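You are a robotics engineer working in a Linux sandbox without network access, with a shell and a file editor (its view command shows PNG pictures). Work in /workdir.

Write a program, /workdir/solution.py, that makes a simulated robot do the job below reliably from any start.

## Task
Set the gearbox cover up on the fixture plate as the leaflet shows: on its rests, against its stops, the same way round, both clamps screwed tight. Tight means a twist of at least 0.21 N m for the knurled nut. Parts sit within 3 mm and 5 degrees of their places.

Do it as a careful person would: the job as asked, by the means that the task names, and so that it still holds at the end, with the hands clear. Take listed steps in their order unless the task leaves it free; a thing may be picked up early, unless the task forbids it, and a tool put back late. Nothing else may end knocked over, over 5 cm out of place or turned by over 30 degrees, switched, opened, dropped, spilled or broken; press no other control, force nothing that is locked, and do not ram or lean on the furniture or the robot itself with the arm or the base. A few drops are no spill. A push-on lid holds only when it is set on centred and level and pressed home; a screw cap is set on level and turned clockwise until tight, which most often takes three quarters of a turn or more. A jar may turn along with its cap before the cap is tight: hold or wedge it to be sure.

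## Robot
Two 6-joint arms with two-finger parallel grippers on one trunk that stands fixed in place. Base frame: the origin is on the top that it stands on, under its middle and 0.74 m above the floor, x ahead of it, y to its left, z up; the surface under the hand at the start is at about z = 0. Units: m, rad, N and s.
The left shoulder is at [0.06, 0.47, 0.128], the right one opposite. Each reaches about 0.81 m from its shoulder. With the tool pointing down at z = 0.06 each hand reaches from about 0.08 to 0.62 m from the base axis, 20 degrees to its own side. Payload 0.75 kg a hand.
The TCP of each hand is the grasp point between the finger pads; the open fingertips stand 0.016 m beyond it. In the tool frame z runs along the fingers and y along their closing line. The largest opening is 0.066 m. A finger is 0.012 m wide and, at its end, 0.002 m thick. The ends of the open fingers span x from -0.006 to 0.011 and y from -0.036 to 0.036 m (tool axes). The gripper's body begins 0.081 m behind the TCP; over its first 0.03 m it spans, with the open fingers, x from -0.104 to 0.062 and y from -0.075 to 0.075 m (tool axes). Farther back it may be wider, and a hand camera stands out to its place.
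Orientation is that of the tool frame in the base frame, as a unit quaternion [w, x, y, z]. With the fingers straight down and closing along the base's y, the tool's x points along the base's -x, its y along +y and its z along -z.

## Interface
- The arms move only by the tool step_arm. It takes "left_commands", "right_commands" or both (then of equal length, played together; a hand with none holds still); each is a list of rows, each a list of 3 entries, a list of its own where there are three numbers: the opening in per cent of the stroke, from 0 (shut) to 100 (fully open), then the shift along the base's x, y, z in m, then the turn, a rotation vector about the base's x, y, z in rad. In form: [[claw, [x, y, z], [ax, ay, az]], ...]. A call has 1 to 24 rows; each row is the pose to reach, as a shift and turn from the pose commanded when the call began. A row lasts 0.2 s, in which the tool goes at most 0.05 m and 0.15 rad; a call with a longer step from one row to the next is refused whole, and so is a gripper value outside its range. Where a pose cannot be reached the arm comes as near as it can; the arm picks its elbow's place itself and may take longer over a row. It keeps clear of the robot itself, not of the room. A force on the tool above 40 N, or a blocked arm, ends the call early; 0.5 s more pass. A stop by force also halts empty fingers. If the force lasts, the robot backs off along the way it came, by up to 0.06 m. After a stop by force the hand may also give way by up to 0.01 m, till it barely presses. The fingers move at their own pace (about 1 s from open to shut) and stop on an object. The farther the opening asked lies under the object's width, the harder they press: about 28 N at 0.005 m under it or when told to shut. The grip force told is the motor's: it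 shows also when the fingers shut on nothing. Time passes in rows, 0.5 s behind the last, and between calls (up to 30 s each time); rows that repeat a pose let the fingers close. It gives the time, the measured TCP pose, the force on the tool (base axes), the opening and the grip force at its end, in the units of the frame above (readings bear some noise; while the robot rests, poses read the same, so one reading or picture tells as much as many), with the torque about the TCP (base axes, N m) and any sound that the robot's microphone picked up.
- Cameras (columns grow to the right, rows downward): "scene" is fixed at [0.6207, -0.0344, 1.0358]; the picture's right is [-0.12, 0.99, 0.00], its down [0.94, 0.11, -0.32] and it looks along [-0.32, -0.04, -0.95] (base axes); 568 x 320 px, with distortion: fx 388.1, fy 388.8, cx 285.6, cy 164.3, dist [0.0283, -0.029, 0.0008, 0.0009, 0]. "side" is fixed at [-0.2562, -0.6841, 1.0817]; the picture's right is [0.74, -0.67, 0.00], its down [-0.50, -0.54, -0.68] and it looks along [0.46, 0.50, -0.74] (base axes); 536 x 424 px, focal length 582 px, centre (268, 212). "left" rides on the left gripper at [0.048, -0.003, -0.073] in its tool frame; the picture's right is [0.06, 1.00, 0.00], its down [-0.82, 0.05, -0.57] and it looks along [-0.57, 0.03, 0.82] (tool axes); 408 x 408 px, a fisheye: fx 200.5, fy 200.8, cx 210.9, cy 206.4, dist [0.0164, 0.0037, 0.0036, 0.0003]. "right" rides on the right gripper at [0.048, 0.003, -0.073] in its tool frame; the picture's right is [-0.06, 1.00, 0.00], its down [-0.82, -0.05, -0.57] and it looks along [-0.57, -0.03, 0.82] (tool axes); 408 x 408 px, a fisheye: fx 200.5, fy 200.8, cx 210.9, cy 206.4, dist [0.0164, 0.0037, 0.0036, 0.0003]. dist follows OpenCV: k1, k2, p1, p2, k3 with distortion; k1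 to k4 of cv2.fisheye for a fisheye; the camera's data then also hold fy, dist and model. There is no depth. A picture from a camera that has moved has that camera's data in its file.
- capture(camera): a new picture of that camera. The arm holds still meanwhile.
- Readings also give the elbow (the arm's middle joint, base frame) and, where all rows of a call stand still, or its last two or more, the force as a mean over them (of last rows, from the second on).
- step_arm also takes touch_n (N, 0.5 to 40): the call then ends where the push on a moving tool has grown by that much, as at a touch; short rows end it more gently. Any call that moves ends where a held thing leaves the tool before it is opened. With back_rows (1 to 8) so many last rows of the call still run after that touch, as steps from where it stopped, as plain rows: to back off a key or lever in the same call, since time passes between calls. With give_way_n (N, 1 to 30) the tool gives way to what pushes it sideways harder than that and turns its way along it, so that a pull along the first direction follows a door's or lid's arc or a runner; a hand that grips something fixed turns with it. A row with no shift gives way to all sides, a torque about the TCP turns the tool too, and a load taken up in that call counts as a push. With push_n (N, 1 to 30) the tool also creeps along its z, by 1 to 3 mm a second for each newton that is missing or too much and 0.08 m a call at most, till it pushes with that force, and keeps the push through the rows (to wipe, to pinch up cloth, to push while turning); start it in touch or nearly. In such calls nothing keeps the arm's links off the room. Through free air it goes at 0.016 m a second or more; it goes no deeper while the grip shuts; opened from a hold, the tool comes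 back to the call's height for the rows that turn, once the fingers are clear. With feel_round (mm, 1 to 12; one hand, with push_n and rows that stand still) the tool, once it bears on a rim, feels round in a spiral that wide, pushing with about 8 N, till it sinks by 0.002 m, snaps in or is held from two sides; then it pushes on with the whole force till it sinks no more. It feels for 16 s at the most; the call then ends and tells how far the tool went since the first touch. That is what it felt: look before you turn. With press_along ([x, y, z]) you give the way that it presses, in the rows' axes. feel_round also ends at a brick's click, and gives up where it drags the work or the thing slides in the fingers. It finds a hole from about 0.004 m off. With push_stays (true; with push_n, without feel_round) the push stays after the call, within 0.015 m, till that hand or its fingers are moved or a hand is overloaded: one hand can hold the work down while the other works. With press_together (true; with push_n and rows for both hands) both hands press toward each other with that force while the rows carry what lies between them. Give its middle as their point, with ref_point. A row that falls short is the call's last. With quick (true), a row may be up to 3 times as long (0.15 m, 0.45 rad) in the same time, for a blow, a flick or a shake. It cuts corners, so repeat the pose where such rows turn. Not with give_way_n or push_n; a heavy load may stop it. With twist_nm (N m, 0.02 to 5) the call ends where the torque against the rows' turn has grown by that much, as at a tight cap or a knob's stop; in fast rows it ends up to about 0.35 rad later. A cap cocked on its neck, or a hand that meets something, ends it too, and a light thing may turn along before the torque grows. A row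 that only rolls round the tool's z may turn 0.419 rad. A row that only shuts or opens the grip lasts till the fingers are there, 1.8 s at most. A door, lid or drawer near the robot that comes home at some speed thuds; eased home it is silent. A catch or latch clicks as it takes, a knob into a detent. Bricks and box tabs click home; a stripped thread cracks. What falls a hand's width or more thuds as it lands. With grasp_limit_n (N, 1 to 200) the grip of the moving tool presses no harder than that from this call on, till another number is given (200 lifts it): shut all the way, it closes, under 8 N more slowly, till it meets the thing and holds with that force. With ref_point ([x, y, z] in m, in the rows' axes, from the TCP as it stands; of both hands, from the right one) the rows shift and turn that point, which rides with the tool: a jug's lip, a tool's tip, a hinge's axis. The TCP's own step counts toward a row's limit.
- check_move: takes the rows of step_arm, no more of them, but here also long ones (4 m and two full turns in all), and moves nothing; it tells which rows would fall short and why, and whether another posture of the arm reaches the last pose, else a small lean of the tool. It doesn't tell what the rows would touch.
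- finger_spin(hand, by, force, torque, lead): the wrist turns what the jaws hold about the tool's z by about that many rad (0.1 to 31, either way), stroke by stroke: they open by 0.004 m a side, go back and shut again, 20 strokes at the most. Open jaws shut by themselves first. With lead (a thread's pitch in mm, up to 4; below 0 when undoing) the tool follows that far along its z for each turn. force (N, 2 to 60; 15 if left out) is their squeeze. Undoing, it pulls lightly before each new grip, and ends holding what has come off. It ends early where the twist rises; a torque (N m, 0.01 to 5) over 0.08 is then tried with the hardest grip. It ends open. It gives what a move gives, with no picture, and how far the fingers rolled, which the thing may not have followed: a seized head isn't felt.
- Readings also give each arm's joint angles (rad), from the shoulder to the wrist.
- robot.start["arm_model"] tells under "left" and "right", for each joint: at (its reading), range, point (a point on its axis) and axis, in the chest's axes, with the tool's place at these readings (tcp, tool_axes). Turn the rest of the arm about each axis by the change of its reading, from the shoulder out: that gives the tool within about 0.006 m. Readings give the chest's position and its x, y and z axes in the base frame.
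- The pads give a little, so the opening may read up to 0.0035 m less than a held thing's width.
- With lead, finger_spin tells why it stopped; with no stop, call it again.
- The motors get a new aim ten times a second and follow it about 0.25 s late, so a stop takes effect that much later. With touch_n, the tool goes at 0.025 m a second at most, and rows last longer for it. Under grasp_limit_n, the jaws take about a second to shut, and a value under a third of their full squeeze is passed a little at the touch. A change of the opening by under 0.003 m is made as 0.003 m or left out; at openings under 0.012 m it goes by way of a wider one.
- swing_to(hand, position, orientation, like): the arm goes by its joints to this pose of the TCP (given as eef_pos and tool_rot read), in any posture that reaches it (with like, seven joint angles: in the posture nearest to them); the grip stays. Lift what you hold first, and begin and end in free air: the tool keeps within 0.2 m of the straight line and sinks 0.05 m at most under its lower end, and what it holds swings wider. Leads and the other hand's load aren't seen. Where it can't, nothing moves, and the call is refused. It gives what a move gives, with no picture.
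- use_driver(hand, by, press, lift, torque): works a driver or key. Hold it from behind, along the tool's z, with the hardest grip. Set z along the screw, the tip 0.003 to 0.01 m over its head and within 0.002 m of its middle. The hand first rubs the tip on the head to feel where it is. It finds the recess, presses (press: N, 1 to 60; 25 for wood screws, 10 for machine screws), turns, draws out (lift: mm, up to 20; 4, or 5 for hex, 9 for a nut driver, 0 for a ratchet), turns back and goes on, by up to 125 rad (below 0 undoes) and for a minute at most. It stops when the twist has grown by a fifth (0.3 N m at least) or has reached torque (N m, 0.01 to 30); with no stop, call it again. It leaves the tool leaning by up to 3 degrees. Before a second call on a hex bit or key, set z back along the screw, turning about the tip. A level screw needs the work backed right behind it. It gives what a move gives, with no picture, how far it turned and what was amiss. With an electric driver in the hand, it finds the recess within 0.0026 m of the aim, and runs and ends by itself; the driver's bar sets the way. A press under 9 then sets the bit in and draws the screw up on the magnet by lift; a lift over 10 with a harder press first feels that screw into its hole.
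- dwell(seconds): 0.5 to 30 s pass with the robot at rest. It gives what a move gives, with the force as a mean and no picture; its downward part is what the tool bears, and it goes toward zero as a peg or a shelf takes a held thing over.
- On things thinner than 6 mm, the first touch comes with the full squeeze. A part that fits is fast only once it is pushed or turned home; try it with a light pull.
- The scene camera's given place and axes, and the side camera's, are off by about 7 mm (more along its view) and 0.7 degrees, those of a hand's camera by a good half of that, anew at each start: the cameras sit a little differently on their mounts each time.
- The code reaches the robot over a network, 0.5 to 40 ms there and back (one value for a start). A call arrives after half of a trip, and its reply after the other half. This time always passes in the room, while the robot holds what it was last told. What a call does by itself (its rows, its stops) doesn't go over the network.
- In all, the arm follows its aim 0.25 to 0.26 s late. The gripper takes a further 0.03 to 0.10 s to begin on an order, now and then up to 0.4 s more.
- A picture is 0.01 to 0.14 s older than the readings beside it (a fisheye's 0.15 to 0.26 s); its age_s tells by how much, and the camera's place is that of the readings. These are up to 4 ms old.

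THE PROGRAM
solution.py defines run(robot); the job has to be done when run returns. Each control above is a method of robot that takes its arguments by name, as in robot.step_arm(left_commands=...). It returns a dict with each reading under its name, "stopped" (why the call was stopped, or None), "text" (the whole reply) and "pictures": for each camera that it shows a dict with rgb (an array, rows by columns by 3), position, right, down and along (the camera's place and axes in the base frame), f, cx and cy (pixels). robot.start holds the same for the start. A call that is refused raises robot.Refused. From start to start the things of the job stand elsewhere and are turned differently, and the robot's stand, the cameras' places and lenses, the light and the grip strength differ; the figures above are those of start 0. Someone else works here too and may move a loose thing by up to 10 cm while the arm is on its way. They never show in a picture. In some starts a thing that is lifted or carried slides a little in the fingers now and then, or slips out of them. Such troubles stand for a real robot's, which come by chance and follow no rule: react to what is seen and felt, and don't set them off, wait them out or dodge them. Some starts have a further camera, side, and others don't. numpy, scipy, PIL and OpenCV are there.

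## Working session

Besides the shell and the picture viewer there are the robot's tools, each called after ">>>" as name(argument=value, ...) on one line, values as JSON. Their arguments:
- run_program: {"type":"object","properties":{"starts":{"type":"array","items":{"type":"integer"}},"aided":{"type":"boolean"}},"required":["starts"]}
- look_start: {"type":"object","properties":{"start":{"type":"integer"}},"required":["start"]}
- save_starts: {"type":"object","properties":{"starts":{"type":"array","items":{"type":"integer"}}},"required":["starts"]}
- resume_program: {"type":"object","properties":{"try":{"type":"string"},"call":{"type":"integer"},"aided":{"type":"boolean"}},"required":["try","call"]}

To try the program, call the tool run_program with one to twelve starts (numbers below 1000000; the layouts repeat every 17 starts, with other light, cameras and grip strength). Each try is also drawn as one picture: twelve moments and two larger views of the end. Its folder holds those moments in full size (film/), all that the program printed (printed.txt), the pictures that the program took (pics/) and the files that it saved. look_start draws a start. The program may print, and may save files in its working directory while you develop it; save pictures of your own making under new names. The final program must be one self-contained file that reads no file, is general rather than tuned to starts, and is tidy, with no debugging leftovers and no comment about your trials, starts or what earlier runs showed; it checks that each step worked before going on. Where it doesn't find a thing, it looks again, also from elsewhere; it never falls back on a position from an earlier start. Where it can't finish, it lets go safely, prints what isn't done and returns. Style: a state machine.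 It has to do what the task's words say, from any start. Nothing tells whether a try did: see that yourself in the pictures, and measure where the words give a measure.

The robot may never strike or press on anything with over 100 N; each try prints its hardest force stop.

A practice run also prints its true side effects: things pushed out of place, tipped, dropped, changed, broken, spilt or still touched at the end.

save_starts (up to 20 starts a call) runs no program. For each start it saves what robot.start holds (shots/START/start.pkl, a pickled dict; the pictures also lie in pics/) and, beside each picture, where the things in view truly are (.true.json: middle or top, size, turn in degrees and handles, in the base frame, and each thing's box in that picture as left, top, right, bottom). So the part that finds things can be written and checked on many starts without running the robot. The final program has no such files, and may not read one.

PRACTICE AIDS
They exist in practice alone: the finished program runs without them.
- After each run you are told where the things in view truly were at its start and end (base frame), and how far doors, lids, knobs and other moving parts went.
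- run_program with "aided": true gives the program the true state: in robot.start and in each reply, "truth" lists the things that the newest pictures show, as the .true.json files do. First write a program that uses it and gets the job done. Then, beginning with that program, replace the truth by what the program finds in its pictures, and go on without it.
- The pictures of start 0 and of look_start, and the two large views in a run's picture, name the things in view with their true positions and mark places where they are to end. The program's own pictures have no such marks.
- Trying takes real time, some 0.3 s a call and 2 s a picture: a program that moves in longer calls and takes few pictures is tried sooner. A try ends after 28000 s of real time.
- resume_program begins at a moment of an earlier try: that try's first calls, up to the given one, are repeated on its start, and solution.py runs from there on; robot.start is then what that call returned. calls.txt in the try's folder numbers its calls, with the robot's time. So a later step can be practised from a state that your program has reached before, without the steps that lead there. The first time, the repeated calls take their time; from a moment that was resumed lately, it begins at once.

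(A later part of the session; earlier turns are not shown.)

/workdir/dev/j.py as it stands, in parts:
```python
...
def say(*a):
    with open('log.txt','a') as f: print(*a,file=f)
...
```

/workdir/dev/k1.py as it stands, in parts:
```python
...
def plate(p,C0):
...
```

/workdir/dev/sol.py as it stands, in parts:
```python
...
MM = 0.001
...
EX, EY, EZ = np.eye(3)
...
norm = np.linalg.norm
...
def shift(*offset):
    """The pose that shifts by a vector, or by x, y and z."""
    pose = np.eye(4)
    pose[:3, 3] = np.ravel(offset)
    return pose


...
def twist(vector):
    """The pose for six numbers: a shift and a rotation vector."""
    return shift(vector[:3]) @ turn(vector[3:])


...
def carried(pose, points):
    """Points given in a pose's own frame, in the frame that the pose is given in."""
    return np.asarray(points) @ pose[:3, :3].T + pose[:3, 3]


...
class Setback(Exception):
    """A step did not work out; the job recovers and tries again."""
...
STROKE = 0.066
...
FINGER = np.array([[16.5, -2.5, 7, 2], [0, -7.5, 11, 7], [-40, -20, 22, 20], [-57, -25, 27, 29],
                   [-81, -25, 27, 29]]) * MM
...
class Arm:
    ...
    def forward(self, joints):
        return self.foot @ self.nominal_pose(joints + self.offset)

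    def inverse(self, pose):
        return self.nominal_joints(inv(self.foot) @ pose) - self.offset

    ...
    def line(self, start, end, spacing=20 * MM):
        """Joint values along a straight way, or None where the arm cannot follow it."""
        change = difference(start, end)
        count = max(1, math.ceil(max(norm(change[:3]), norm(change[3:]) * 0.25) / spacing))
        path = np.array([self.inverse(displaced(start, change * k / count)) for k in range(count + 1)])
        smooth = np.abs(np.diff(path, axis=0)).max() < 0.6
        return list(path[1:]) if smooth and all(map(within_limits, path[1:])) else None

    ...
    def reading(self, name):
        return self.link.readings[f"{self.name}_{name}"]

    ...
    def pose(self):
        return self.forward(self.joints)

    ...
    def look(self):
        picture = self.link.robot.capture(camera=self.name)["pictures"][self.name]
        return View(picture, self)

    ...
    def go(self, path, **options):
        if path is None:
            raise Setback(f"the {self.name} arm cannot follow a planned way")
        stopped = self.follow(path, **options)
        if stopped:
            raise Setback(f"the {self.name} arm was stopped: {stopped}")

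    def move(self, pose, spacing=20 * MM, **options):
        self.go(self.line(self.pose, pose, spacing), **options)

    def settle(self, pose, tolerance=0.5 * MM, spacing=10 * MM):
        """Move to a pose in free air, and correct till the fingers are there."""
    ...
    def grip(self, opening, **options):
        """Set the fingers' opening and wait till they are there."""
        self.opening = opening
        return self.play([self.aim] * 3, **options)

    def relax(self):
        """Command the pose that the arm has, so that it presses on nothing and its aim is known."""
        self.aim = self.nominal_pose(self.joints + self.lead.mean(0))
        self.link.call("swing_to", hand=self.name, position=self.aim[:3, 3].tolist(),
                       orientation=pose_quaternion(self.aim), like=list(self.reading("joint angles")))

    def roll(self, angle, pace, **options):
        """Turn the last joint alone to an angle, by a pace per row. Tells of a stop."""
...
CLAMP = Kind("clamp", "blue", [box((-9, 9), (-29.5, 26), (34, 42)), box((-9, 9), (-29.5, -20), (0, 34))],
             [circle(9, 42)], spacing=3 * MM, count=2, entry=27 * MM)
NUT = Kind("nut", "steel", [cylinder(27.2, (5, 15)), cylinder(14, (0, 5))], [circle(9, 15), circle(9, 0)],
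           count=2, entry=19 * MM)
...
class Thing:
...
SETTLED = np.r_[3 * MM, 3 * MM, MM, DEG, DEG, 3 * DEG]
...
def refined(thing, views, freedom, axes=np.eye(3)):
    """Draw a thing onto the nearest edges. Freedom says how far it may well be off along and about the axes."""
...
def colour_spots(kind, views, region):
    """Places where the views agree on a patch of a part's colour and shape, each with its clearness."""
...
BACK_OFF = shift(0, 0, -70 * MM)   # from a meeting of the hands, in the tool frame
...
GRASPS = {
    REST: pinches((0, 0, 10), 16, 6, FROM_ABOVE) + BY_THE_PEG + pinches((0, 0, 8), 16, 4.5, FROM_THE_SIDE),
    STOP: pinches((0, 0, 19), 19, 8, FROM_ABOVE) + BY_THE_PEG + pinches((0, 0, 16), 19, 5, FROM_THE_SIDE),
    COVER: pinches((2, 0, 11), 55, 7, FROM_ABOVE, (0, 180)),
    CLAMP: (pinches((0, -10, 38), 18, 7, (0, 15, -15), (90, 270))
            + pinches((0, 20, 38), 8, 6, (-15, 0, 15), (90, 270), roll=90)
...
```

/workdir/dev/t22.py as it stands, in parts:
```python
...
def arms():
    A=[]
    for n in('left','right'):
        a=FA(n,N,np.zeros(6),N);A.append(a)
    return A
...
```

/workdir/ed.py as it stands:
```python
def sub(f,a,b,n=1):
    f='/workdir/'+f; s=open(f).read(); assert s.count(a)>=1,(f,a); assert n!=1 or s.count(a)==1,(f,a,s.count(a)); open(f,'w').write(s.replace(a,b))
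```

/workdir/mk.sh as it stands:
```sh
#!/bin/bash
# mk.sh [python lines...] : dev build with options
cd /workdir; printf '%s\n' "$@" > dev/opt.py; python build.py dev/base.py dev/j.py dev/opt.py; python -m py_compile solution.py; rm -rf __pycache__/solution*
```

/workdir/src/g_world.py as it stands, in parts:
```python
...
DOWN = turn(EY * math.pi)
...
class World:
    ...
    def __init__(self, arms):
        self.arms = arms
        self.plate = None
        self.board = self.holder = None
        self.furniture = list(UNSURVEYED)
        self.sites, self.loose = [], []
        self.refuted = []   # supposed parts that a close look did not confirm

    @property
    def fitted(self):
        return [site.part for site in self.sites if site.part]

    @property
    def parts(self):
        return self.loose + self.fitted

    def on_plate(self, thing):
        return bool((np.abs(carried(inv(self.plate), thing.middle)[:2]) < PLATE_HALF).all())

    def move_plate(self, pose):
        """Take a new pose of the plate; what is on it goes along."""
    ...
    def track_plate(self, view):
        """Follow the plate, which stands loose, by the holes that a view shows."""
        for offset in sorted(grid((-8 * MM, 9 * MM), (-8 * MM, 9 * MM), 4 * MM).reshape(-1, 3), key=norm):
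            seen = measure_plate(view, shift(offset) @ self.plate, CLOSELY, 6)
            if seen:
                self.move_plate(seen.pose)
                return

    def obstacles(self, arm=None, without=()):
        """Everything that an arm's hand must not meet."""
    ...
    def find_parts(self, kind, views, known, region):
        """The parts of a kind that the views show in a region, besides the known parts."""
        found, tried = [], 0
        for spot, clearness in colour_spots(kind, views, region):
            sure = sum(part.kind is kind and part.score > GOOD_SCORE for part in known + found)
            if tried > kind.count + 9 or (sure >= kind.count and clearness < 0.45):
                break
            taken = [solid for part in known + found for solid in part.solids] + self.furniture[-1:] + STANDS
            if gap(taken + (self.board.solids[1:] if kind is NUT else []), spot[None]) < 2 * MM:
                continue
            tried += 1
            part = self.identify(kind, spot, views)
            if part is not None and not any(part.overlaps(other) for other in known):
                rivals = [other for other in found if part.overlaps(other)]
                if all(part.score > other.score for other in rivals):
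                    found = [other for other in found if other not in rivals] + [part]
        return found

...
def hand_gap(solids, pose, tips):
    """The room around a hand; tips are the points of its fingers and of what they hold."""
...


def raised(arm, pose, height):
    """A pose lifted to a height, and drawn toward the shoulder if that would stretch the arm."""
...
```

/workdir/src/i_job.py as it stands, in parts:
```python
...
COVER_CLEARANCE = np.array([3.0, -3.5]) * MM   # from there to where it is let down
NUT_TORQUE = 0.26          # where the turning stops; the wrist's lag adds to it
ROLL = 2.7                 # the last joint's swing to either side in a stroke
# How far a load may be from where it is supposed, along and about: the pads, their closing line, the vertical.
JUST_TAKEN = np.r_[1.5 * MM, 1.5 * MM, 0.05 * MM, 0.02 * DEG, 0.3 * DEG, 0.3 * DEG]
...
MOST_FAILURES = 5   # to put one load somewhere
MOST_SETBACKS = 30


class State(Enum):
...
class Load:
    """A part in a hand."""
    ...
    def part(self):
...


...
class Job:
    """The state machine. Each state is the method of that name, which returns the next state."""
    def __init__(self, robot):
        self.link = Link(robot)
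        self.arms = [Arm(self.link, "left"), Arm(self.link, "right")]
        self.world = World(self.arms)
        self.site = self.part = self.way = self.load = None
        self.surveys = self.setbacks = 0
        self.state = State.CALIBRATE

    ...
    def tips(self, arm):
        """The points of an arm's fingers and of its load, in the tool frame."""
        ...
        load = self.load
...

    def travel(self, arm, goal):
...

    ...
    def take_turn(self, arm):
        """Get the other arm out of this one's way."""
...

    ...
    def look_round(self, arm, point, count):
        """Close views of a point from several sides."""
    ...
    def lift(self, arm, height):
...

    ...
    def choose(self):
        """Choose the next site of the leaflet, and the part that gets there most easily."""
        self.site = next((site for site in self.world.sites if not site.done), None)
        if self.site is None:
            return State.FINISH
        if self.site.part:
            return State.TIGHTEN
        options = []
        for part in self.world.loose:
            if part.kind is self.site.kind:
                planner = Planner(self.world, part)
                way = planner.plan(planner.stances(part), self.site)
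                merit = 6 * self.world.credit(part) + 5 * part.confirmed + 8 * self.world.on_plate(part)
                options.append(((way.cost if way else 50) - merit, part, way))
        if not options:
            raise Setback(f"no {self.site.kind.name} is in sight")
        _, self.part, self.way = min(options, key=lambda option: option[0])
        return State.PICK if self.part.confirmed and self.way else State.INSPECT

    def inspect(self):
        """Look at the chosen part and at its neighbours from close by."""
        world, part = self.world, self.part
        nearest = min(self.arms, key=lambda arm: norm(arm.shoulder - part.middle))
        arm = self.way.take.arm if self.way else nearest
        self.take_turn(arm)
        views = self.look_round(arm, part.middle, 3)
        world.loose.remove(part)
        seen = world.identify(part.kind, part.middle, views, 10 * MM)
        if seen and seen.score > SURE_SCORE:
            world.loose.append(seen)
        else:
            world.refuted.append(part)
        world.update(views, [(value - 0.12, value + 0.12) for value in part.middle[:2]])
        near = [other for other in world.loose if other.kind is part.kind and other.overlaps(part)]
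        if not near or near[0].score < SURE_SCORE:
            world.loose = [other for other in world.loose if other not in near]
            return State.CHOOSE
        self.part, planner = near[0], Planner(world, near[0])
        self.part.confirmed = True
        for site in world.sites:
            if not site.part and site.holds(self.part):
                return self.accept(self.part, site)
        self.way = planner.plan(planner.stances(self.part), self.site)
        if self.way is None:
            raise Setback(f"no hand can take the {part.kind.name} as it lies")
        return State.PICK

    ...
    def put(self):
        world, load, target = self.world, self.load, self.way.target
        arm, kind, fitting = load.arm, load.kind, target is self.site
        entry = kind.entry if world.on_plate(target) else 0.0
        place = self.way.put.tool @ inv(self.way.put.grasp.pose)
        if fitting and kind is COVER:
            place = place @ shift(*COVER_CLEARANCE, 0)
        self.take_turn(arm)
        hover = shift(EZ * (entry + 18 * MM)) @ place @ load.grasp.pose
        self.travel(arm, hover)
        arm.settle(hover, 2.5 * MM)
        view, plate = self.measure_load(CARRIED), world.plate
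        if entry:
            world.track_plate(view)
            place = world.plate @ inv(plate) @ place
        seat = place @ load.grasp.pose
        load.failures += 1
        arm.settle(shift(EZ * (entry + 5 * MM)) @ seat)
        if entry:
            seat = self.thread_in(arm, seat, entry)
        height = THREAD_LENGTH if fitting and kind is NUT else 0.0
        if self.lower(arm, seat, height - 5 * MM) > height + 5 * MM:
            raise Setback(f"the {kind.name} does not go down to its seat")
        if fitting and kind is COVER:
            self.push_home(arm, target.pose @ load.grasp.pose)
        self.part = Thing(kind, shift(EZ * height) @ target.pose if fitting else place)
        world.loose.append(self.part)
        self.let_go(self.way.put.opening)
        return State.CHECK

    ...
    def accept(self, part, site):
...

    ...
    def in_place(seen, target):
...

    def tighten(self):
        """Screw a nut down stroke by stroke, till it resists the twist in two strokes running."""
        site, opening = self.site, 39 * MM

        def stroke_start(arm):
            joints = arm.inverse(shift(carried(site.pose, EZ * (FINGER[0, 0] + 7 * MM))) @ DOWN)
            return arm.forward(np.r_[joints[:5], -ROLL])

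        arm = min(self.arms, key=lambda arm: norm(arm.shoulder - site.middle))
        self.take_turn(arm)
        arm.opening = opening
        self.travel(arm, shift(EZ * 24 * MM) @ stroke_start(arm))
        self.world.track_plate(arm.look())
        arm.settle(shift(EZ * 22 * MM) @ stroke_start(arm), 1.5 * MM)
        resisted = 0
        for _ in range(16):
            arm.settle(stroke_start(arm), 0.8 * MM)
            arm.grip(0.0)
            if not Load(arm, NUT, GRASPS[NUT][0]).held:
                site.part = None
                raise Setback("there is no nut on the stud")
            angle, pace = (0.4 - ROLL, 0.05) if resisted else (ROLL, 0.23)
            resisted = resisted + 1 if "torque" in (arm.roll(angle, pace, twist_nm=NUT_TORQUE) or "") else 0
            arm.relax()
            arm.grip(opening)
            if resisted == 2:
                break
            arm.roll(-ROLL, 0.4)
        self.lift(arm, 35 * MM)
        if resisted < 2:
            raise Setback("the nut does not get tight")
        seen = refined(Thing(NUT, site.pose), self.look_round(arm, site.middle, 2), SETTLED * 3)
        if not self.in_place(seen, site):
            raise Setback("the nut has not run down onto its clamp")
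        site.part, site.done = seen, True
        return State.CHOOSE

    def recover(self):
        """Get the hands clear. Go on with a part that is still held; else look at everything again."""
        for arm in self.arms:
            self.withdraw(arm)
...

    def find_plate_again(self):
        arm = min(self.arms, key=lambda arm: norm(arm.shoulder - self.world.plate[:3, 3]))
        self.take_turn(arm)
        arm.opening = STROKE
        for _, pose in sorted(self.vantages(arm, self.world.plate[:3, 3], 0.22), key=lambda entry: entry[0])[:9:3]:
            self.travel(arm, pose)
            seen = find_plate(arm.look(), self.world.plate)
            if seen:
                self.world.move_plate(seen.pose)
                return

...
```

```bash
cd /workdir && cat > /tmp/p2.py <<'E'
from ed import sub
s=open('src/i_job.py').read()
a=s.index('    def tighten(self):'); b=s.index('    def find_plate_again')
s=s[:a]+'''    def tighten(self):
        """Run a nut down in long strokes. Once it bears, draw it up till the wrist feels enough twist."""
        world, site = self.world, self.site

        def stroke_start():
            joints = arm.inverse(shift(carried(site.pose, EZ * (FINGER[0, 0] + 6 * MM))) @ DOWN)
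            return arm.forward(np.r_[joints[:5], -ROLL])

        arm = min(self.arms, key=lambda arm: norm(arm.shoulder - site.middle))
        self.take_turn(arm)
        arm.opening = NUT_OPENING
        self.travel(arm, shift(EZ * 25 * MM) @ stroke_start())
        world.track_plate(arm.look())
        arm.settle(shift(EZ * 23 * MM) @ stroke_start(), 1.5 * MM)
        world.loose.append(site.part)
        site.part, torque = None, 0.0
        for _ in range(MOST_STROKES):
            arm.settle(stroke_start(), 0.8 * MM)
            arm.grip(0.0)
            if not Load(arm, NUT, GRASPS[NUT][0]).held:
                raise Setback("the fingers missed the nut on the stud")
            torque = self.draw_up(arm) if torque >= BEARING_TORQUE else self.run_down(arm)
            arm.grip(NUT_OPENING)
            if torque >= TIGHT_TORQUE:
                break
            arm.roll(-ROLL, 0.4)
        else:
            raise Setback("the nut does not get tight")
        self.lift(arm, 35 * MM)
        nut = world.loose[-1]
        seen = refined(Thing(NUT, site.pose), self.look_round(arm, site.middle, 2), SETTLED * 3)
        if not self.in_place(seen, site):
            raise Setback("the nut has not run down onto its clamp")
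        nut.pose = seen.pose
        self.accept(nut, site)
        site.done = True
        return State.CHOOSE

    @staticmethod
    def run_down(arm):
        """A long stroke on a nut, which ends where the nut begins to bear. Returns the twist met."""
        if arm.roll(ROLL, 0.23, twist_nm=BEARING_TORQUE):
            arm.relax()
            return BEARING_TORQUE
        return 0.0

    @staticmethod
    def draw_up(arm):
        """Turn a nut on in small steps, till it is tight or the fingers slide. Returns the twist reached.

        This does without a stop on torque, after which the wrist would swing back and undo the nut.
        """
        readings, torque = [0.0], 0.0
        for angle in np.arange(0.08 - ROLL, 2 - ROLL, 0.08):
            arm.roll(angle, 0.04)
            readings.append(arm.reading("moment")[2])
            torque = max(torque, np.mean(readings[-2:]))
            if torque >= TIGHT_TORQUE or readings[-1] < torque - 0.15 or arm.width < 23.5 * MM:
                break
        return torque

    def recover(self):
        """Get the hands clear. Go on with a part that is still held; else look at everything again."""
        for arm in self.arms:
            self.withdraw(arm)
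        if not self.world.sites:
            return State.CALIBRATE
        self.find_plate_again()
        if self.load is None:
            return State.SURVEY
        self.load.failures += 1
        return State.CARRY

    def withdraw(self, arm):
        """Open a hand that has no load and back it off the other one; raise a hand that is near the table."""
        if self.load and not self.load.held:
            self.load = None
        if not (self.load and self.load.arm is arm):
            if arm.opening == 0:
                arm.relax()
                arm.grip(min(STROKE, max(arm.width, 20 * MM) + 12 * MM))
            if norm(self.arms[0].pose[:3, 3] - self.arms[1].pose[:3, 3]) < 0.08:
                arm.move(arm.pose @ BACK_OFF, 8 * MM)
        if hand_gap(self.world.obstacles(), arm.pose, self.tips(arm)) < 15 * MM:
            arm.relax()
            arm.go(arm.line(arm.pose, raised(arm, arm.pose, arm.pose[2, 3] + 30 * MM), 6 * MM))

'''+s[b:]
open('src/i_job.py','w').write(s)
sub('src/i_job.py','''        arm = min(self.arms, key=lambda arm: norm(arm.shoulder - self.world.plate[:3, 3]))
        self.take_turn(arm)
''','''        free = [arm for arm in self.arms if not (self.load and self.load.arm is arm)]
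        arm = min(free, key=lambda arm: norm(arm.shoulder - self.world.plate[:3, 3]))
        self.take_turn(arm)
''')
sub('src/i_job.py','''        load.failures += 1
        arm.settle(shift(EZ * (entry + 5''','''        arm.settle(shift(EZ * (entry + 5''')
sub('src/i_job.py','''NUT_TORQUE = 0.26          # where the turning stops; the wrist's lag adds to it
ROLL = 2.7                 # the last joint's swing to either side in a stroke
''','''BEARING_TORQUE = 0.14   # tells that a nut has met its clamp
TIGHT_TORQUE = 0.33     # the 0.21 N m asked for, the wrist's own friction and a margin
ROLL = 2.7              # the last joint's swing to either side in a stroke
NUT_OPENING = 39 * MM
''')
sub('src/i_job.py','''MOST_SETBACKS = 30
''','''MOST_STROKES = 18
MOST_SETBACKS = 30
''')
sub('src/i_job.py','''            world.loose = [other for other in world.loose if other not in near]
            return State.CHOOSE
''','''            world.loose = [other for other in world.loose if other not in near]
            self.misses += 1
            if self.misses % 3 == 0:
                raise Setback(f"the {part.kind.name} is not where it seemed to be")
            return State.CHOOSE
        self.misses = 0
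''')
sub('src/i_job.py','self.surveys = self.setbacks = 0','self.surveys = self.misses = self.setbacks = 0')
sub('src/g_world.py','''        found, tried = [], 0
        for spot, clearness in colour_spots(kind, views, region):
''','''        found, tried = [], 0
        upcoming = [(site.middle, 1.0) for site in self.sites if not site.done][:1]
        for spot, clearness in upcoming * (kind in (CLAMP, NUT)) + colour_spots(kind, views, region):
''')
E
PYTHONPATH=. python /tmp/p2.py; grep -n "upcoming" src/*.py; for r in runs/021*; do awk '/ plate /{p++} /^#[0-9]+ (PUT|CHECK)/{printf "%s%d ",substr($2,1,1),p; p=0} /^#[0-9]+ (PICK|TIGHTEN|RECOVER)/{p=0}' $r/log.txt; echo; done
```

```text
src/g_world.py:130:        upcoming = [(site.middle, 1.0) for site in self.sites if not site.done][:1]
src/g_world.py:131:        for spot, clearness in upcoming * (kind in (CLAMP, NUT)) + colour_spots(kind, views, region):
P1 C1 P1 C1 P1 C1 P1 C1 P1 C1 P1 C1 P1 C1 P0 C0 P1 C1 P1 C1 P1 C1 P1 C1 
P1 C1 P1 C1 P1 C1 P1 C1 P1 C1 P1 C1 P1 C1 P0 C0 P0 C1 P1 C1 P1 C1 P1 C1 P1 C1 
P1 C1 P1 C1 P1 C1 P1 C1 P1 C1 P1 C1 P1 C1 P0 C1 P1 C1 P1 C1 P1 C1 P0 C0 P1 C1 
P1 C1 P0 C1 P1 C1 P1 C1 P1 C1 P1 C1 P1 C1 P0 C0 P0 C1 P1 C1 P1 C1 P1 C1 P1 C1 
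```

```bash
cd /workdir && cat > /tmp/p3.py <<'E'
from ed import sub
sub('src/g_world.py','''        found, tried = [], 0
        upcoming = [(site.middle, 1.0) for site in self.sites if not site.done][:1]
        for spot, clearness in upcoming * (kind in (CLAMP, NUT)) + colour_spots(kind, views, region):
''','''        found, tried, spots = [], 0, colour_spots(kind, views, region)
        if self.next_site and self.next_site.kind is kind:
            spots.insert(0, (self.next_site.middle, 1.0))
        for spot, clearness in spots:
''')
sub('src/g_world.py','''    def on_plate(self, thing):''','''    @property
    def next_site(self):
        return next((site for site in self.sites if not site.done), None)

    def on_plate(self, thing):''')
sub('src/i_job.py','next((site for site in self.world.sites if not site.done), None)','self.world.next_site')
s=open('dev/j.py').read()
s+='''
_du=Job.draw_up
def _draw(arm):
    r=_du(arm); say('    #%d draw_up %.2f q6 %.2f w%.1f grip %.0f'%(CALLS[0],r,arm.joints[5],arm.width*1e3,arm.reading('gripper_force'))); return r
Job.draw_up=staticmethod(_draw)
'''
open('dev/j.py','w').write(s)
E
PYTHONPATH=. python /tmp/p3.py; ./mk.sh "UNTIL=lambda j:j.setbacks>=6"
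```

```text
(no output)
```

>>> run_program(starts=[0,3,4,5,6,8,9,10,11,12,13,14], aided=true)

```text
start 0: the program ran to its end; ended at 1271 s after 505 calls; force stops 0; side effects: none; picture: runs/024_start0/film.png
truly, at the start (base frame, m): fixture plate middle [0.342, -0.09, 0.054], turned -90.0 degrees; rest button middle [0.327, 0.085, 0.026], turned -90.0 degrees; rest button middle [0.422, 0.331, 0.008], turned 5.0 degrees; rest button middle [0.376, 0.24, 0.025], turned -126.0 degrees; stop post middle [0.473, -0.146, 0.033], turned 104.0 degrees; stop post middle [0.415, 0.164, 0.033], turned -68.0 degrees; stop post middle [0.564, 0.188, 0.009], turned 89.0 degrees; cast gearbox cover middle [0.472, 0.14, 0.025], turned 93.0 degrees; heel clamp middle [0.43, -0.28, 0.041], turned -90.0 degrees; heel clamp middle [0.43, -0.36, 0.041], turned -90.0 degrees; knurled nut middle [0.501, -0.34, 0.02], turned 93.0 degrees; knurled nut middle [0.359, -0.454, 0.013], turned 177.0 degrees; measuring fixture kit board middle [0.372, -0.09, 0.012], turned -90.0 degrees; clamp holder middle [0.432, -0.32, 0.036], turned -90.0 degrees; red banana plug middle [0.252, 0.295, 0.006], turned -90.0 degrees; red test lead middle [0.406, 0.316, 0.003]
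truly, at the end (base frame, m): fixture plate middle [0.342, -0.09, 0.054], turned -90.0 degrees; rest button middle [0.33, -0.04, 0.037], turned -14.0 degrees; rest button middle [0.354, -0.09, 0.037], turned -54.0 degrees; rest button middle [0.33, -0.14, 0.037], turned 166.0 degrees; stop post middle [0.38, -0.04, 0.045], turned 58.0 degrees; stop post middle [0.354, -0.015, 0.045], turned -83.0 degrees; stop post middle [0.054, -0.041, 0.01], turned 178.0 degrees; cast gearbox cover middle [0.472, 0.14, 0.025], turned 93.0 degrees; heel clamp middle [0.43, -0.28, 0.041], turned -90.0 degrees; heel clamp middle [0.43, -0.36, 0.041], turned -90.0 degrees; knurled nut middle [0.501, -0.34, 0.02], turned 93.0 degrees; knurled nut middle [0.359, -0.454, 0.013], turned 177.0 degrees; red banana plug middle [0.26, 0.335, 0.006], turned -89.0 degrees; red banana plug middle [0.252, 0.295, 0.006], turned -90.0 degrees; yellow banana plug middle [0.252, 0.38, 0.006], turned -90.0 degrees; yellow banana plug middle [0.252, 0.42, 0.006], turned -90.0 degrees
PICK: the fingers missed the stop
HAND_OVER: the left arm was stopped: stopped in row 13 (left hand): the held thing left the tool; the commanded pose is now the measured one
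CHOOSE: no stop is in sight
CHOOSE: no stop is in sight
CHOOSE: no stop is in sight

start 3: the program ran to its end; ended at 1655 s after 730 calls; force stops 0; side effects: none; picture: runs/024_start3/film.png
truly, at the start (base frame, m): fixture plate middle [0.292, -0.09, 0.054], turned -90.0 degrees; rest button middle [0.243, 0.211, 0.02], turned -110.0 degrees; rest button middle [0.268, 0.05, 0.02], turned -23.0 degrees; rest button middle [0.476, 0.215, 0.025], turned 165.0 degrees; stop post middle [0.328, 0.101, 0.021], turned 154.0 degrees; stop post middle [0.389, 0.285, 0.012], turned -14.0 degrees; stop post middle [0.305, 0.188, 0.033], turned 38.0 degrees; cast gearbox cover middle [0.422, 0.14, 0.025], turned 93.0 degrees; heel clamp middle [0.38, -0.28, 0.041], turned -90.0 degrees; heel clamp middle [0.38, -0.36, 0.041], turned -90.0 degrees; knurled nut middle [0.272, -0.245, 0.02], turned 22.0 degrees; knurled nut middle [0.363, -0.454, 0.013], turned -2.0 degrees; measuring fixture kit board middle [0.322, -0.09, 0.012], turned -90.0 degrees; clamp holder middle [0.382, -0.32, 0.036], turned -90.0 degrees; leaflet middle [0.589, -0.05, 0.133], turned -90.0 degrees; red test lead middle [0.356, 0.315, 0.003]
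truly, at the end (base frame, m): fixture plate middle [0.292, -0.09, 0.054], turned -90.0 degrees; rest button middle [0.28, -0.141, 0.037], turned -57.0 degrees; rest button middle [0.279, -0.04, 0.037], turned 166.0 degrees; stop post middle [0.33, -0.04, 0.045], turned -108.0 degrees; stop post middle [0.33, -0.14, 0.045], turned 139.0 degrees; stop post middle [0.305, -0.015, 0.045], turned -11.0 degrees; cast gearbox cover middle [0.292, -0.089, 0.063], turned -90.0 degrees; heel clamp middle [0.253, -0.04, 0.055], turned -91.0 degrees; heel clamp middle [0.253, -0.14, 0.055], turned -91.0 degrees; knurled nut middle [0.255, -0.04, 0.083], turned 3.0 degrees; knurled nut middle [0.255, -0.14, 0.083], turned 80.0 degrees; yellow banana plug middle [0.202, 0.38, 0.006], turned -90.0 degrees; red banana plug middle [0.202, 0.335, 0.006], turned -90.0 degrees; yellow banana plug middle [0.202, 0.42, 0.006], turned -90.0 degrees; red banana plug middle [0.202, 0.295, 0.006], turned -90.0 degrees; black banana plug middle [0.202, -0.475, 0.006], turned -90.0 degrees
INSPECT: the nut is not where it seemed to be

start 4: the program ran to its end; ended at 1379 s after 694 calls; force stops 0; side effects: none; picture: runs/024_start4/film.png
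truly, at the start (base frame, m): fixture plate middle [0.394, -0.042, 0.054], turned -73.0 degrees; rest button middle [0.35, 0.239, 0.025], turned -103.0 degrees; rest button middle [0.433, 0.292, 0.025], turned -87.0 degrees; rest button middle [0.308, 0.217, 0.02], turned -159.0 degrees; stop post middle [0.362, 0.138, 0.033], turned -84.0 degrees; stop post middle [0.47, 0.309, 0.033], turned -139.0 degrees; stop post middle [0.525, 0.246, 0.033], turned -96.0 degrees; cast gearbox cover middle [0.472, 0.19, 0.025], turned 93.0 degrees; heel clamp middle [0.43, -0.23, 0.041], turned -90.0 degrees; heel clamp middle [0.43, -0.31, 0.041], turned -90.0 degrees; knurled nut middle [0.322, -0.23, 0.02], turned -90.0 degrees; knurled nut middle [0.351, -0.317, 0.02], turned 147.0 degrees; measuring fixture kit board middle [0.372, -0.04, 0.012], turned -90.0 degrees; clamp holder middle [0.432, -0.27, 0.036], turned -90.0 degrees; red banana plug middle [0.252, 0.345, 0.006], turned -90.0 degrees; leaflet middle [0.645, -0.048, 0.133], turned -90.0 degrees
truly, at the end (base frame, m): fixture plate middle [0.394, -0.042, 0.054], turned -73.0 degrees; rest button middle [0.367, 0.002, 0.037], turned -33.0 degrees; rest button middle [0.397, -0.093, 0.037], turned 33.0 degrees; rest button middle [0.406, -0.038, 0.037], turned -81.0 degrees; stop post middle [0.445, -0.078, 0.045], turned -27.0 degrees; stop post middle [0.415, 0.017, 0.045], turned 163.0 degrees; stop post middle [0.383, 0.034, 0.046], turned -146.0 degrees; cast gearbox cover middle [0.394, -0.04, 0.063], turned -73.0 degrees; heel clamp middle [0.342, -0.006, 0.055], turned -73.0 degrees; heel clamp middle [0.371, -0.102, 0.055], turned -72.0 degrees; knurled nut middle [0.373, -0.101, 0.083], turned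 -134.0 degrees; knurled nut middle [0.344, -0.005, 0.083], turned 119.0 degrees; red banana plug middle [0.252, 0.345, 0.006], turned -90.0 degrees; red banana plug middle [0.252, 0.385, 0.006], turned -90.0 degrees; black banana plug middle [0.252, -0.425, 0.006], turned -90.0 degrees; yellow banana plug middle [0.252, 0.43, 0.006], turned -90.0 degrees

start 5: the program ran to its end; ended at 1283 s after 638 calls; force stops 0; side effects: none; picture: runs/024_start5/film.png
truly, at the start (base frame, m): fixture plate middle [0.374, -0.04, 0.054], turned -14.0 degrees; rest button middle [0.412, 0.211, 0.025], turned -161.0 degrees; rest button middle [0.359, 0.187, 0.025], turned -78.0 degrees; rest button middle [0.327, 0.245, 0.026], turned -90.0 degrees; stop post middle [0.363, 0.121, 0.021], turned -112.0 degrees; stop post middle [0.456, 0.301, 0.033], turned 75.0 degrees; stop post middle [0.402, 0.295, 0.033], turned -37.0 degrees; cast gearbox cover middle [0.472, 0.19, 0.025], turned 93.0 degrees; heel clamp middle [0.43, -0.23, 0.041], turned -90.0 degrees; heel clamp middle [0.43, -0.31, 0.041], turned -90.0 degrees; knurled nut middle [0.509, -0.349, 0.02], turned 139.0 degrees; knurled nut middle [0.349, -0.342, 0.02], turned -107.0 degrees; measuring fixture kit board middle [0.372, -0.04, 0.012], turned -90.0 degrees; clamp holder middle [0.432, -0.27, 0.036], turned -90.0 degrees; red banana plug middle [0.252, 0.345, 0.006], turned -90.0 degrees; red banana plug middle [0.252, 0.385, 0.006], turned -90.0 degrees
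truly, at the end (base frame, m): fixture plate middle [0.374, -0.041, 0.054], turned -14.0 degrees; rest button middle [0.42, -0.065, 0.037], turned -177.0 degrees; rest button middle [0.322, -0.041, 0.037], turned -149.0 degrees; rest button middle [0.377, -0.028, 0.037], turned -162.0 degrees; stop post middle [0.431, -0.015, 0.045], turned 122.0 degrees; stop post middle [0.334, 0.008, 0.045], turned 0.0 degrees; stop post middle [0.303, -0.011, 0.046], turned -90.0 degrees; cast gearbox cover middle [0.372, -0.039, 0.063], turned -14.0 degrees; heel clamp middle [0.317, -0.067, 0.055], turned -14.0 degrees; heel clamp middle [0.413, -0.09, 0.055], turned 0.0 degrees; knurled nut middle [0.414, -0.089, 0.083], turned 126.0 degrees; knurled nut middle [0.316, -0.065, 0.083], turned -105.0 degrees; red banana plug middle [0.252, 0.345, 0.006], turned -90.0 degrees; red banana plug middle [0.252, 0.385, 0.006], turned -90.0 degrees; black banana plug middle [0.252, -0.425, 0.006], turned -90.0 degrees; yellow banana plug middle [0.252, 0.43, 0.006], turned -90.0 degrees

start 6: the program ran to its end; ended at 1480 s after 646 calls; force stops 0; side effects: none; picture: runs/024_start6/film.png
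truly, at the start (base frame, m): fixture plate middle [0.375, -0.067, 0.054], turned -23.0 degrees; rest button middle [0.375, 0.164, 0.02], turned 157.0 degrees; rest button middle [0.385, 0.248, 0.025], turned 117.0 degrees; rest button middle [0.47, 0.252, 0.025], turned -160.0 degrees; stop post middle [0.363, 0.076, 0.021], turned -41.0 degrees; stop post middle [0.427, 0.241, 0.033], turned -100.0 degrees; stop post middle [0.351, 0.227, 0.021], turned 145.0 degrees; cast gearbox cover middle [0.472, 0.14, 0.025], turned 93.0 degrees; heel clamp middle [0.43, -0.28, 0.041], turned -90.0 degrees; heel clamp middle [0.43, -0.36, 0.041], turned -90.0 degrees; knurled nut middle [0.322, -0.28, 0.02], turned -90.0 degrees; knurled nut middle [0.353, -0.344, 0.02], turned 156.0 degrees; measuring fixture kit board middle [0.372, -0.09, 0.012], turned -90.0 degrees; red banana plug middle [0.252, 0.295, 0.006], turned -90.0 degrees; red test lead middle [0.406, 0.315, 0.003]; red banana plug middle [0.252, 0.335, 0.006], turned -90.0 degrees
truly, at the end (base frame, m): fixture plate middle [0.375, -0.067, 0.054], turned -23.0 degrees; rest button middle [0.38, -0.056, 0.037], turned -172.0 degrees; rest button middle [0.324, -0.059, 0.037], turned 17.0 degrees; rest button middle [0.417, -0.098, 0.037], turned 22.0 degrees; stop post middle [0.436, -0.051, 0.045], turned 101.0 degrees; stop post middle [0.311, -0.026, 0.045], turned -130.0 degrees; stop post middle [0.344, -0.012, 0.046], turned -38.0 degrees; cast gearbox cover middle [0.375, -0.065, 0.063], turned -23.0 degrees; heel clamp middle [0.242, 0.003, 0.018], turned -13.0 degrees; heel clamp middle [0.313, -0.083, 0.055], turned -23.0 degrees; knurled nut middle [0.322, -0.28, 0.02], turned -90.0 degrees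; knurled nut middle [0.353, -0.344, 0.02], turned 156.0 degrees; black test lead middle [0.406, -0.495, 0.003]; clamp holder middle [0.431, -0.32, 0.036], turned -90.0 degrees; green test lead middle [0.406, -0.58, 0.003]; black banana plug middle [0.252, -0.475, 0.006], turned -90.0 degrees
PUT: the clamp does not go down to its seat
PUT: the clamp does not go down to its seat
CHECK: the clamp is not where it was put
INSPECT: the clamp is not where it seemed to be
INSPECT: the clamp is not where it seemed to be

start 8: the program ran to its end; ended at 1591 s after 744 calls; force stops 0; side effects: none; picture: runs/024_start8/film.png
truly, at the start (base frame, m): fixture plate middle [0.342, -0.04, 0.054], turned -90.0 degrees; rest button middle [0.37, 0.185, 0.025], turned -76.0 degrees; rest button middle [0.343, 0.233, 0.025], turned -68.0 degrees; rest button middle [0.459, 0.299, 0.025], turned -159.0 degrees; stop post middle [0.479, 0.077, 0.033], turned -36.0 degrees; stop post middle [0.398, 0.28, 0.033], turned 103.0 degrees; stop post middle [0.333, 0.17, 0.033], turned 23.0 degrees; cast gearbox cover middle [0.472, 0.19, 0.025], turned 93.0 degrees; heel clamp middle [0.43, -0.23, 0.041], turned -90.0 degrees; heel clamp middle [0.43, -0.31, 0.041], turned -90.0 degrees; knurled nut middle [0.351, -0.264, 0.02], turned 149.0 degrees; knurled nut middle [0.406, -0.4, 0.012], turned -65.0 degrees; measuring fixture kit board middle [0.372, -0.04, 0.012], turned -90.0 degrees; clamp holder middle [0.432, -0.27, 0.036], turned -90.0 degrees; red banana plug middle [0.252, 0.345, 0.006], turned -90.0 degrees; red test lead middle [0.406, 0.365, 0.003]
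truly, at the end (base frame, m): fixture plate middle [0.342, -0.04, 0.054], turned -90.0 degrees; rest button middle [0.33, 0.01, 0.037], turned -15.0 degrees; rest button middle [0.329, -0.091, 0.037], turned 158.0 degrees; rest button middle [0.355, -0.041, 0.037], turned 171.0 degrees; stop post middle [0.38, -0.09, 0.045], turned 38.0 degrees; stop post middle [0.355, 0.035, 0.045], turned 75.0 degrees; stop post middle [0.38, 0.01, 0.045], turned 19.0 degrees; cast gearbox cover middle [0.342, -0.039, 0.063], turned -90.0 degrees; heel clamp middle [0.302, -0.091, 0.055], turned -89.0 degrees; heel clamp middle [0.303, 0.01, 0.055], turned -90.0 degrees; knurled nut middle [0.305, 0.01, 0.083], turned 138.0 degrees; knurled nut middle [0.305, -0.09, 0.083], turned -3.0 degrees; red banana plug middle [0.252, 0.345, 0.006], turned -90.0 degrees; red banana plug middle [0.252, 0.385, 0.006], turned -90.0 degrees; black banana plug middle [0.252, -0.425, 0.006], turned -90.0 degrees; yellow banana plug middle [0.252, 0.43, 0.006], turned -90.0 degrees
INSPECT: the nut is not where it seemed to be

start 9: the program ran to its end; ended at 1719 s after 800 calls; force stops 0; side effects: none; picture: runs/024_start9/film.png
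truly, at the start (base frame, m): fixture plate middle [0.342, -0.04, 0.054], turned -90.0 degrees; rest button middle [0.334, 0.158, 0.02], turned -163.0 degrees; rest button middle [0.476, 0.283, 0.025], turned -48.0 degrees; rest button middle [0.604, 0.251, 0.008], turned -122.0 degrees; stop post middle [0.477, -0.061, 0.033], turned -21.0 degrees; stop post middle [0.322, 0.223, 0.033], turned 75.0 degrees; stop post middle [0.433, 0.321, 0.021], turned -156.0 degrees; cast gearbox cover middle [0.472, 0.19, 0.025], turned 93.0 degrees; heel clamp middle [0.43, -0.23, 0.041], turned -90.0 degrees; heel clamp middle [0.43, -0.31, 0.041], turned -90.0 degrees; knurled nut middle [0.391, -0.399, 0.013], turned 89.0 degrees; knurled nut middle [0.356, -0.307, 0.02], turned -42.0 degrees; measuring fixture kit board middle [0.372, -0.04, 0.012], turned -90.0 degrees; clamp holder middle [0.432, -0.27, 0.036], turned -90.0 degrees; red banana plug middle [0.252, 0.345, 0.006], turned -90.0 degrees; red test lead middle [0.406, 0.365, 0.003]
truly, at the end (base frame, m): fixture plate middle [0.342, -0.04, 0.054], turned -90.0 degrees; rest button middle [0.33, -0.09, 0.037], turned -52.0 degrees; rest button middle [0.33, 0.01, 0.037], turned 165.0 degrees; rest button middle [0.355, -0.04, 0.037], turned -82.0 degrees; stop post middle [0.38, 0.01, 0.045], turned 23.0 degrees; stop post middle [0.355, 0.036, 0.046], turned 56.0 degrees; stop post middle [0.379, -0.09, 0.045], turned -80.0 degrees; cast gearbox cover middle [0.34, -0.038, 0.063], turned -90.0 degrees; heel clamp middle [0.303, 0.011, 0.055], turned -90.0 degrees; heel clamp middle [0.303, -0.091, 0.055], turned -90.0 degrees; knurled nut middle [0.305, -0.09, 0.083], turned 127.0 degrees; knurled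 nut middle [0.305, 0.01, 0.083], turned -103.0 degrees; red banana plug middle [0.252, 0.345, 0.006], turned -90.0 degrees; red banana plug middle [0.252, 0.385, 0.006], turned -90.0 degrees; black banana plug middle [0.252, -0.425, 0.006], turned -90.0 degrees; yellow banana plug middle [0.252, 0.43, 0.006], turned -90.0 degrees
INSPECT: the nut is not where it seemed to be

start 10: the program ran to its end; ended at 1594 s after 670 calls; force stops 0; side effects: none; picture: runs/024_start10/film.png
truly, at the start (base frame, m): fixture plate middle [0.342, -0.09, 0.054], turned -90.0 degrees; rest button middle [0.405, 0.207, 0.025], turned -116.0 degrees; rest button middle [0.363, 0.162, 0.025], turned -72.0 degrees; rest button middle [0.384, 0.269, 0.013], turned 164.0 degrees; stop post middle [0.497, -0.076, 0.033], turned 44.0 degrees; stop post middle [0.322, 0.216, 0.033], turned -121.0 degrees; stop post middle [0.484, 0.245, 0.033], turned 143.0 degrees; cast gearbox cover middle [0.472, 0.14, 0.025], turned 93.0 degrees; heel clamp middle [0.43, -0.28, 0.041], turned -90.0 degrees; heel clamp middle [0.43, -0.36, 0.041], turned -90.0 degrees; knurled nut middle [0.45, -0.449, 0.013], turned 121.0 degrees; knurled nut middle [0.363, -0.455, 0.013], turned -5.0 degrees; measuring fixture kit board middle [0.372, -0.09, 0.012], turned -90.0 degrees; clamp holder middle [0.432, -0.32, 0.036], turned -90.0 degrees; red banana plug middle [0.252, 0.295, 0.006], turned -90.0 degrees; leaflet middle [0.644, -0.034, 0.133], turned -90.0 degrees
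truly, at the end (base frame, m): fixture plate middle [0.358, -0.152, 0.054], turned -89.0 degrees; rest button middle [0.346, -0.202, 0.037], turned 125.0 degrees; stop post middle [0.397, -0.201, 0.046], turned 46.0 degrees; stop post middle [0.369, -0.076, 0.045], turned -75.0 degrees; stop post middle [0.395, -0.101, 0.046], turned 160.0 degrees; cast gearbox cover middle [0.36, -0.151, 0.063], turned -89.0 degrees; heel clamp middle [0.449, -0.34, 0.041], turned -89.0 degrees; heel clamp middle [0.317, -0.102, 0.055], turned -86.0 degrees; knurled nut middle [0.465, -0.507, 0.013], turned -179.0 degrees; knurled nut middle [0.37, -0.509, 0.013], turned 1.0 degrees; clamp holder middle [0.451, -0.38, 0.036], turned -89.0 degrees; red banana plug middle [0.252, 0.335, 0.006], turned -90.0 degrees; yellow banana plug middle [0.252, 0.38, 0.006], turned -90.0 degrees; red banana plug middle [0.252, 0.295, 0.006], turned -90.0 degrees; yellow banana plug middle [0.252, 0.42, 0.006], turned -90.0 degrees; measuring fixture kit board middle [0.388, -0.151, 0.012], turned -89.0 degrees
PUT: putting the cover down was cut short: stopped in row 4 (right hand): the held thing left the tool; the commanded pose is now the measured one
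CHOOSE: no cover is in sight
CHOOSE: no cover is in sight
INSPECT: no hand can take the clamp as it lies
INSPECT: no hand can take the clamp as it lies
INSPECT: no hand can take the clamp as it lies

start 11: the program ran to its end; ended at 1348 s after 675 calls; force stops 0; side effects: none; picture: runs/024_start11/film.png
truly, at the start (base frame, m): fixture plate middle [0.292, -0.09, 0.054], turned -90.0 degrees; rest button middle [0.291, 0.231, 0.025], turned 27.0 degrees; rest button middle [0.308, 0.157, 0.025], turned 111.0 degrees; rest button middle [0.375, 0.313, 0.013], turned -177.0 degrees; stop post middle [0.283, -0.239, 0.033], turned 31.0 degrees; stop post middle [0.409, 0.248, 0.033], turned 97.0 degrees; stop post middle [0.317, 0.195, 0.033], turned 3.0 degrees; cast gearbox cover middle [0.422, 0.14, 0.025], turned 93.0 degrees; heel clamp middle [0.38, -0.28, 0.041], turned -90.0 degrees; heel clamp middle [0.38, -0.36, 0.041], turned -90.0 degrees; knurled nut middle [0.297, -0.39, 0.02], turned -30.0 degrees; knurled nut middle [0.401, -0.414, 0.02], turned -93.0 degrees; measuring fixture kit board middle [0.322, -0.09, 0.012], turned -90.0 degrees; clamp holder middle [0.382, -0.32, 0.036], turned -90.0 degrees; red test lead middle [0.356, 0.315, 0.003]; red banana plug middle [0.202, 0.295, 0.006], turned -90.0 degrees
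truly, at the end (base frame, m): fixture plate middle [0.292, -0.09, 0.054], turned -90.0 degrees; rest button middle [0.279, -0.141, 0.037], turned -61.0 degrees; rest button middle [0.279, -0.04, 0.037], turned 168.0 degrees; rest button middle [0.304, -0.09, 0.037], turned -35.0 degrees; stop post middle [0.33, -0.14, 0.045], turned 34.0 degrees; stop post middle [0.304, -0.015, 0.045], turned 66.0 degrees; stop post middle [0.33, -0.04, 0.045], turned -30.0 degrees; cast gearbox cover middle [0.293, -0.09, 0.063], turned -90.0 degrees; heel clamp middle [0.253, -0.041, 0.055], turned -90.0 degrees; heel clamp middle [0.253, -0.14, 0.055], turned -90.0 degrees; knurled nut middle [0.254, -0.04, 0.083], turned -31.0 degrees; knurled nut middle [0.254, -0.14, 0.083], turned -92.0 degrees; yellow banana plug middle [0.202, 0.38, 0.006], turned -90.0 degrees; red banana plug middle [0.202, 0.335, 0.006], turned -90.0 degrees; yellow banana plug middle [0.202, 0.42, 0.006], turned -90.0 degrees; red banana plug middle [0.202, 0.295, 0.006], turned -90.0 degrees

start 12: the program ran to its end; ended at 1061 s after 391 calls; force stops 1, the hardest at 40 N; side effects: none; picture: runs/024_start12/film.png
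truly, at the start (base frame, m): fixture plate middle [0.342, -0.09, 0.054], turned -90.0 degrees; rest button middle [0.439, 0.272, 0.013], turned -69.0 degrees; rest button middle [0.373, 0.254, 0.025], turned -127.0 degrees; rest button middle [0.593, 0.203, 0.013], turned 83.0 degrees; stop post middle [0.345, 0.129, 0.022], turned -59.0 degrees; stop post middle [0.39, 0.215, 0.033], turned -9.0 degrees; stop post middle [0.335, 0.241, 0.033], turned -124.0 degrees; cast gearbox cover middle [0.472, 0.14, 0.025], turned 93.0 degrees; heel clamp middle [0.43, -0.28, 0.041], turned -90.0 degrees; heel clamp middle [0.43, -0.36, 0.041], turned -90.0 degrees; knurled nut middle [0.321, -0.306, 0.02], turned -95.0 degrees; knurled nut middle [0.504, -0.403, 0.02], turned 83.0 degrees; measuring fixture kit board middle [0.372, -0.09, 0.012], turned -90.0 degrees; red banana plug middle [0.252, 0.295, 0.006], turned -90.0 degrees; red test lead middle [0.406, 0.315, 0.003]; clamp holder middle [0.432, -0.32, 0.036], turned -90.0 degrees
truly, at the end (base frame, m): fixture plate middle [0.342, -0.094, 0.054], turned -90.0 degrees; rest button middle [0.33, -0.144, 0.037], turned -34.0 degrees; rest button middle [0.33, -0.044, 0.037], turned 145.0 degrees; rest button middle [0.593, 0.203, 0.013], turned 83.0 degrees; stop post middle [0.35, 0.119, 0.022], turned 121.0 degrees; stop post middle [0.364, 0.211, 0.022], turned -86.0 degrees; stop post middle [0.335, 0.239, 0.033], turned -124.0 degrees; cast gearbox cover middle [0.472, 0.138, 0.025], turned 93.0 degrees; heel clamp middle [0.43, -0.282, 0.041], turned -90.0 degrees; heel clamp middle [0.43, -0.362, 0.041], turned -90.0 degrees; knurled nut middle [0.321, -0.308, 0.02], turned -95.0 degrees; knurled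 nut middle [0.504, -0.405, 0.02], turned 83.0 degrees; notebook middle [0.635, 0.355, 0.007], turned 2.0 degrees; red test lead middle [0.406, 0.315, 0.003]; black banana plug middle [0.252, -0.475, 0.006], turned -90.0 degrees; yellow test lead middle [0.406, 0.4, 0.003]
PUT: the right arm was stopped: stopped in row 3 (right hand): the force on the tool passed its limit at 40 N (the readings are from after the stop); the commanded pose is now the measured one
PUT: the left arm was stopped: stopped in row 9 (left hand): the held thing left the tool; the commanded pose is now the measured one
CHOOSE: no rest is in sight
CHOOSE: no rest is in sight
INSPECT: no hand can take the rest as it lies
INSPECT: no hand can take the rest as it lies

start 13: the program ran to its end; ended at 1498 s after 742 calls; force stops 0; side effects: none; picture: runs/024_start13/film.png
truly, at the start (base frame, m): fixture plate middle [0.29, -0.103, 0.054], turned -173.0 degrees; rest button middle [0.324, 0.178, 0.025], turned 45.0 degrees; rest button middle [0.296, 0.232, 0.025], turned 97.0 degrees; rest button middle [0.277, 0.195, 0.026], turned -90.0 degrees; stop post middle [0.437, 0.019, 0.033], turned 168.0 degrees; stop post middle [0.26, 0.182, 0.021], turned 22.0 degrees; stop post middle [0.349, 0.218, 0.033], turned 75.0 degrees; cast gearbox cover middle [0.422, 0.14, 0.025], turned 93.0 degrees; heel clamp middle [0.38, -0.28, 0.041], turned -90.0 degrees; heel clamp middle [0.38, -0.36, 0.041], turned -90.0 degrees; knurled nut middle [0.272, -0.28, 0.02], turned -90.0 degrees; knurled nut middle [0.463, -0.335, 0.02], turned -157.0 degrees; measuring fixture kit board middle [0.322, -0.09, 0.012], turned -90.0 degrees; clamp holder middle [0.382, -0.32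, 0.036], turned -90.0 degrees; leaflet middle [0.594, -0.025, 0.133], turned -90.0 degrees; red test lead middle [0.356, 0.315, 0.003]
truly, at the end (base frame, m): fixture plate middle [0.29, -0.103, 0.054], turned -173.0 degrees; rest button middle [0.338, -0.085, 0.037], turned 90.0 degrees; rest button middle [0.292, -0.116, 0.037], turned 68.0 degrees; rest button middle [0.239, -0.097, 0.037], turned -129.0 degrees; stop post middle [0.245, -0.147, 0.045], turned -129.0 degrees; stop post middle [0.345, -0.135, 0.045], turned 112.0 degrees; stop post middle [0.367, -0.106, 0.045], turned 55.0 degrees; cast gearbox cover middle [0.292, -0.104, 0.063], turned -173.0 degrees; heel clamp middle [0.335, -0.058, 0.055], turned -173.0 degrees; heel clamp middle [0.236, -0.07, 0.055], turned -173.0 degrees; knurled nut middle [0.335, -0.06, 0.083], turned -130.0 degrees; knurled nut middle [0.236, -0.072, 0.083], turned -163.0 degrees; yellow banana plug middle [0.202, 0.38, 0.006], turned -90.0 degrees; red banana plug middle [0.202, 0.335, 0.006], turned -90.0 degrees; yellow banana plug middle [0.202, 0.42, 0.006], turned -90.0 degrees; red banana plug middle [0.202, 0.295, 0.006], turned -90.0 degrees

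start 14: the program ran to its end; ended at 1809 s after 841 calls; force stops 0; side effects: none; picture: runs/024_start14/film.png
truly, at the start (base frame, m): fixture plate middle [0.292, -0.09, 0.054], turned -90.0 degrees; rest button middle [0.296, 0.147, 0.025], turned 101.0 degrees; rest button middle [0.428, 0.251, 0.025], turned -62.0 degrees; rest button middle [0.327, 0.228, 0.025], turned 7.0 degrees; stop post middle [0.404, -0.169, 0.033], turned 131.0 degrees; stop post middle [0.492, 0.202, 0.021], turned 34.0 degrees; stop post middle [0.304, 0.181, 0.033], turned -103.0 degrees; cast gearbox cover middle [0.422, 0.14, 0.025], turned 93.0 degrees; heel clamp middle [0.38, -0.28, 0.041], turned -90.0 degrees; heel clamp middle [0.38, -0.36, 0.041], turned -90.0 degrees; knurled nut middle [0.347, -0.449, 0.012], turned -57.0 degrees; knurled nut middle [0.31, -0.338, 0.02], turned -77.0 degrees; measuring fixture kit board middle [0.322, -0.09, 0.012], turned -90.0 degrees; clamp holder middle [0.382, -0.32, 0.036], turned -90.0 degrees; red test lead middle [0.356, 0.315, 0.003]; red banana plug middle [0.202, 0.295, 0.006], turned -90.0 degrees
truly, at the end (base frame, m): fixture plate middle [0.292, -0.09, 0.054], turned -90.0 degrees; rest button middle [0.305, -0.09, 0.037], turned 146.0 degrees; rest button middle [0.28, -0.14, 0.037], turned -102.0 degrees; rest button middle [0.28, -0.04, 0.037], turned 52.0 degrees; stop post middle [0.305, -0.014, 0.046], turned 146.0 degrees; stop post middle [0.33, -0.14, 0.045], turned -72.0 degrees; stop post middle [0.33, -0.04, 0.045], turned -73.0 degrees; cast gearbox cover middle [0.293, -0.088, 0.063], turned -90.0 degrees; heel clamp middle [0.253, -0.04, 0.055], turned -90.0 degrees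; heel clamp middle [0.253, -0.141, 0.055], turned -90.0 degrees; knurled nut middle [0.255, -0.14, 0.083], turned 60.0 degrees; knurled nut middle [0.255, -0.04, 0.083], turned -90.0 degrees; yellow banana plug middle [0.202, 0.38, 0.006], turned -90.0 degrees; red banana plug middle [0.202, 0.335, 0.006], turned -90.0 degrees; yellow banana plug middle [0.202, 0.42, 0.006], turned -90.0 degrees; red banana plug middle [0.202, 0.295, 0.006], turned -90.0 degrees
CHECK: the rest is not where it was put
INSPECT: the nut is not where it seemed to be
```

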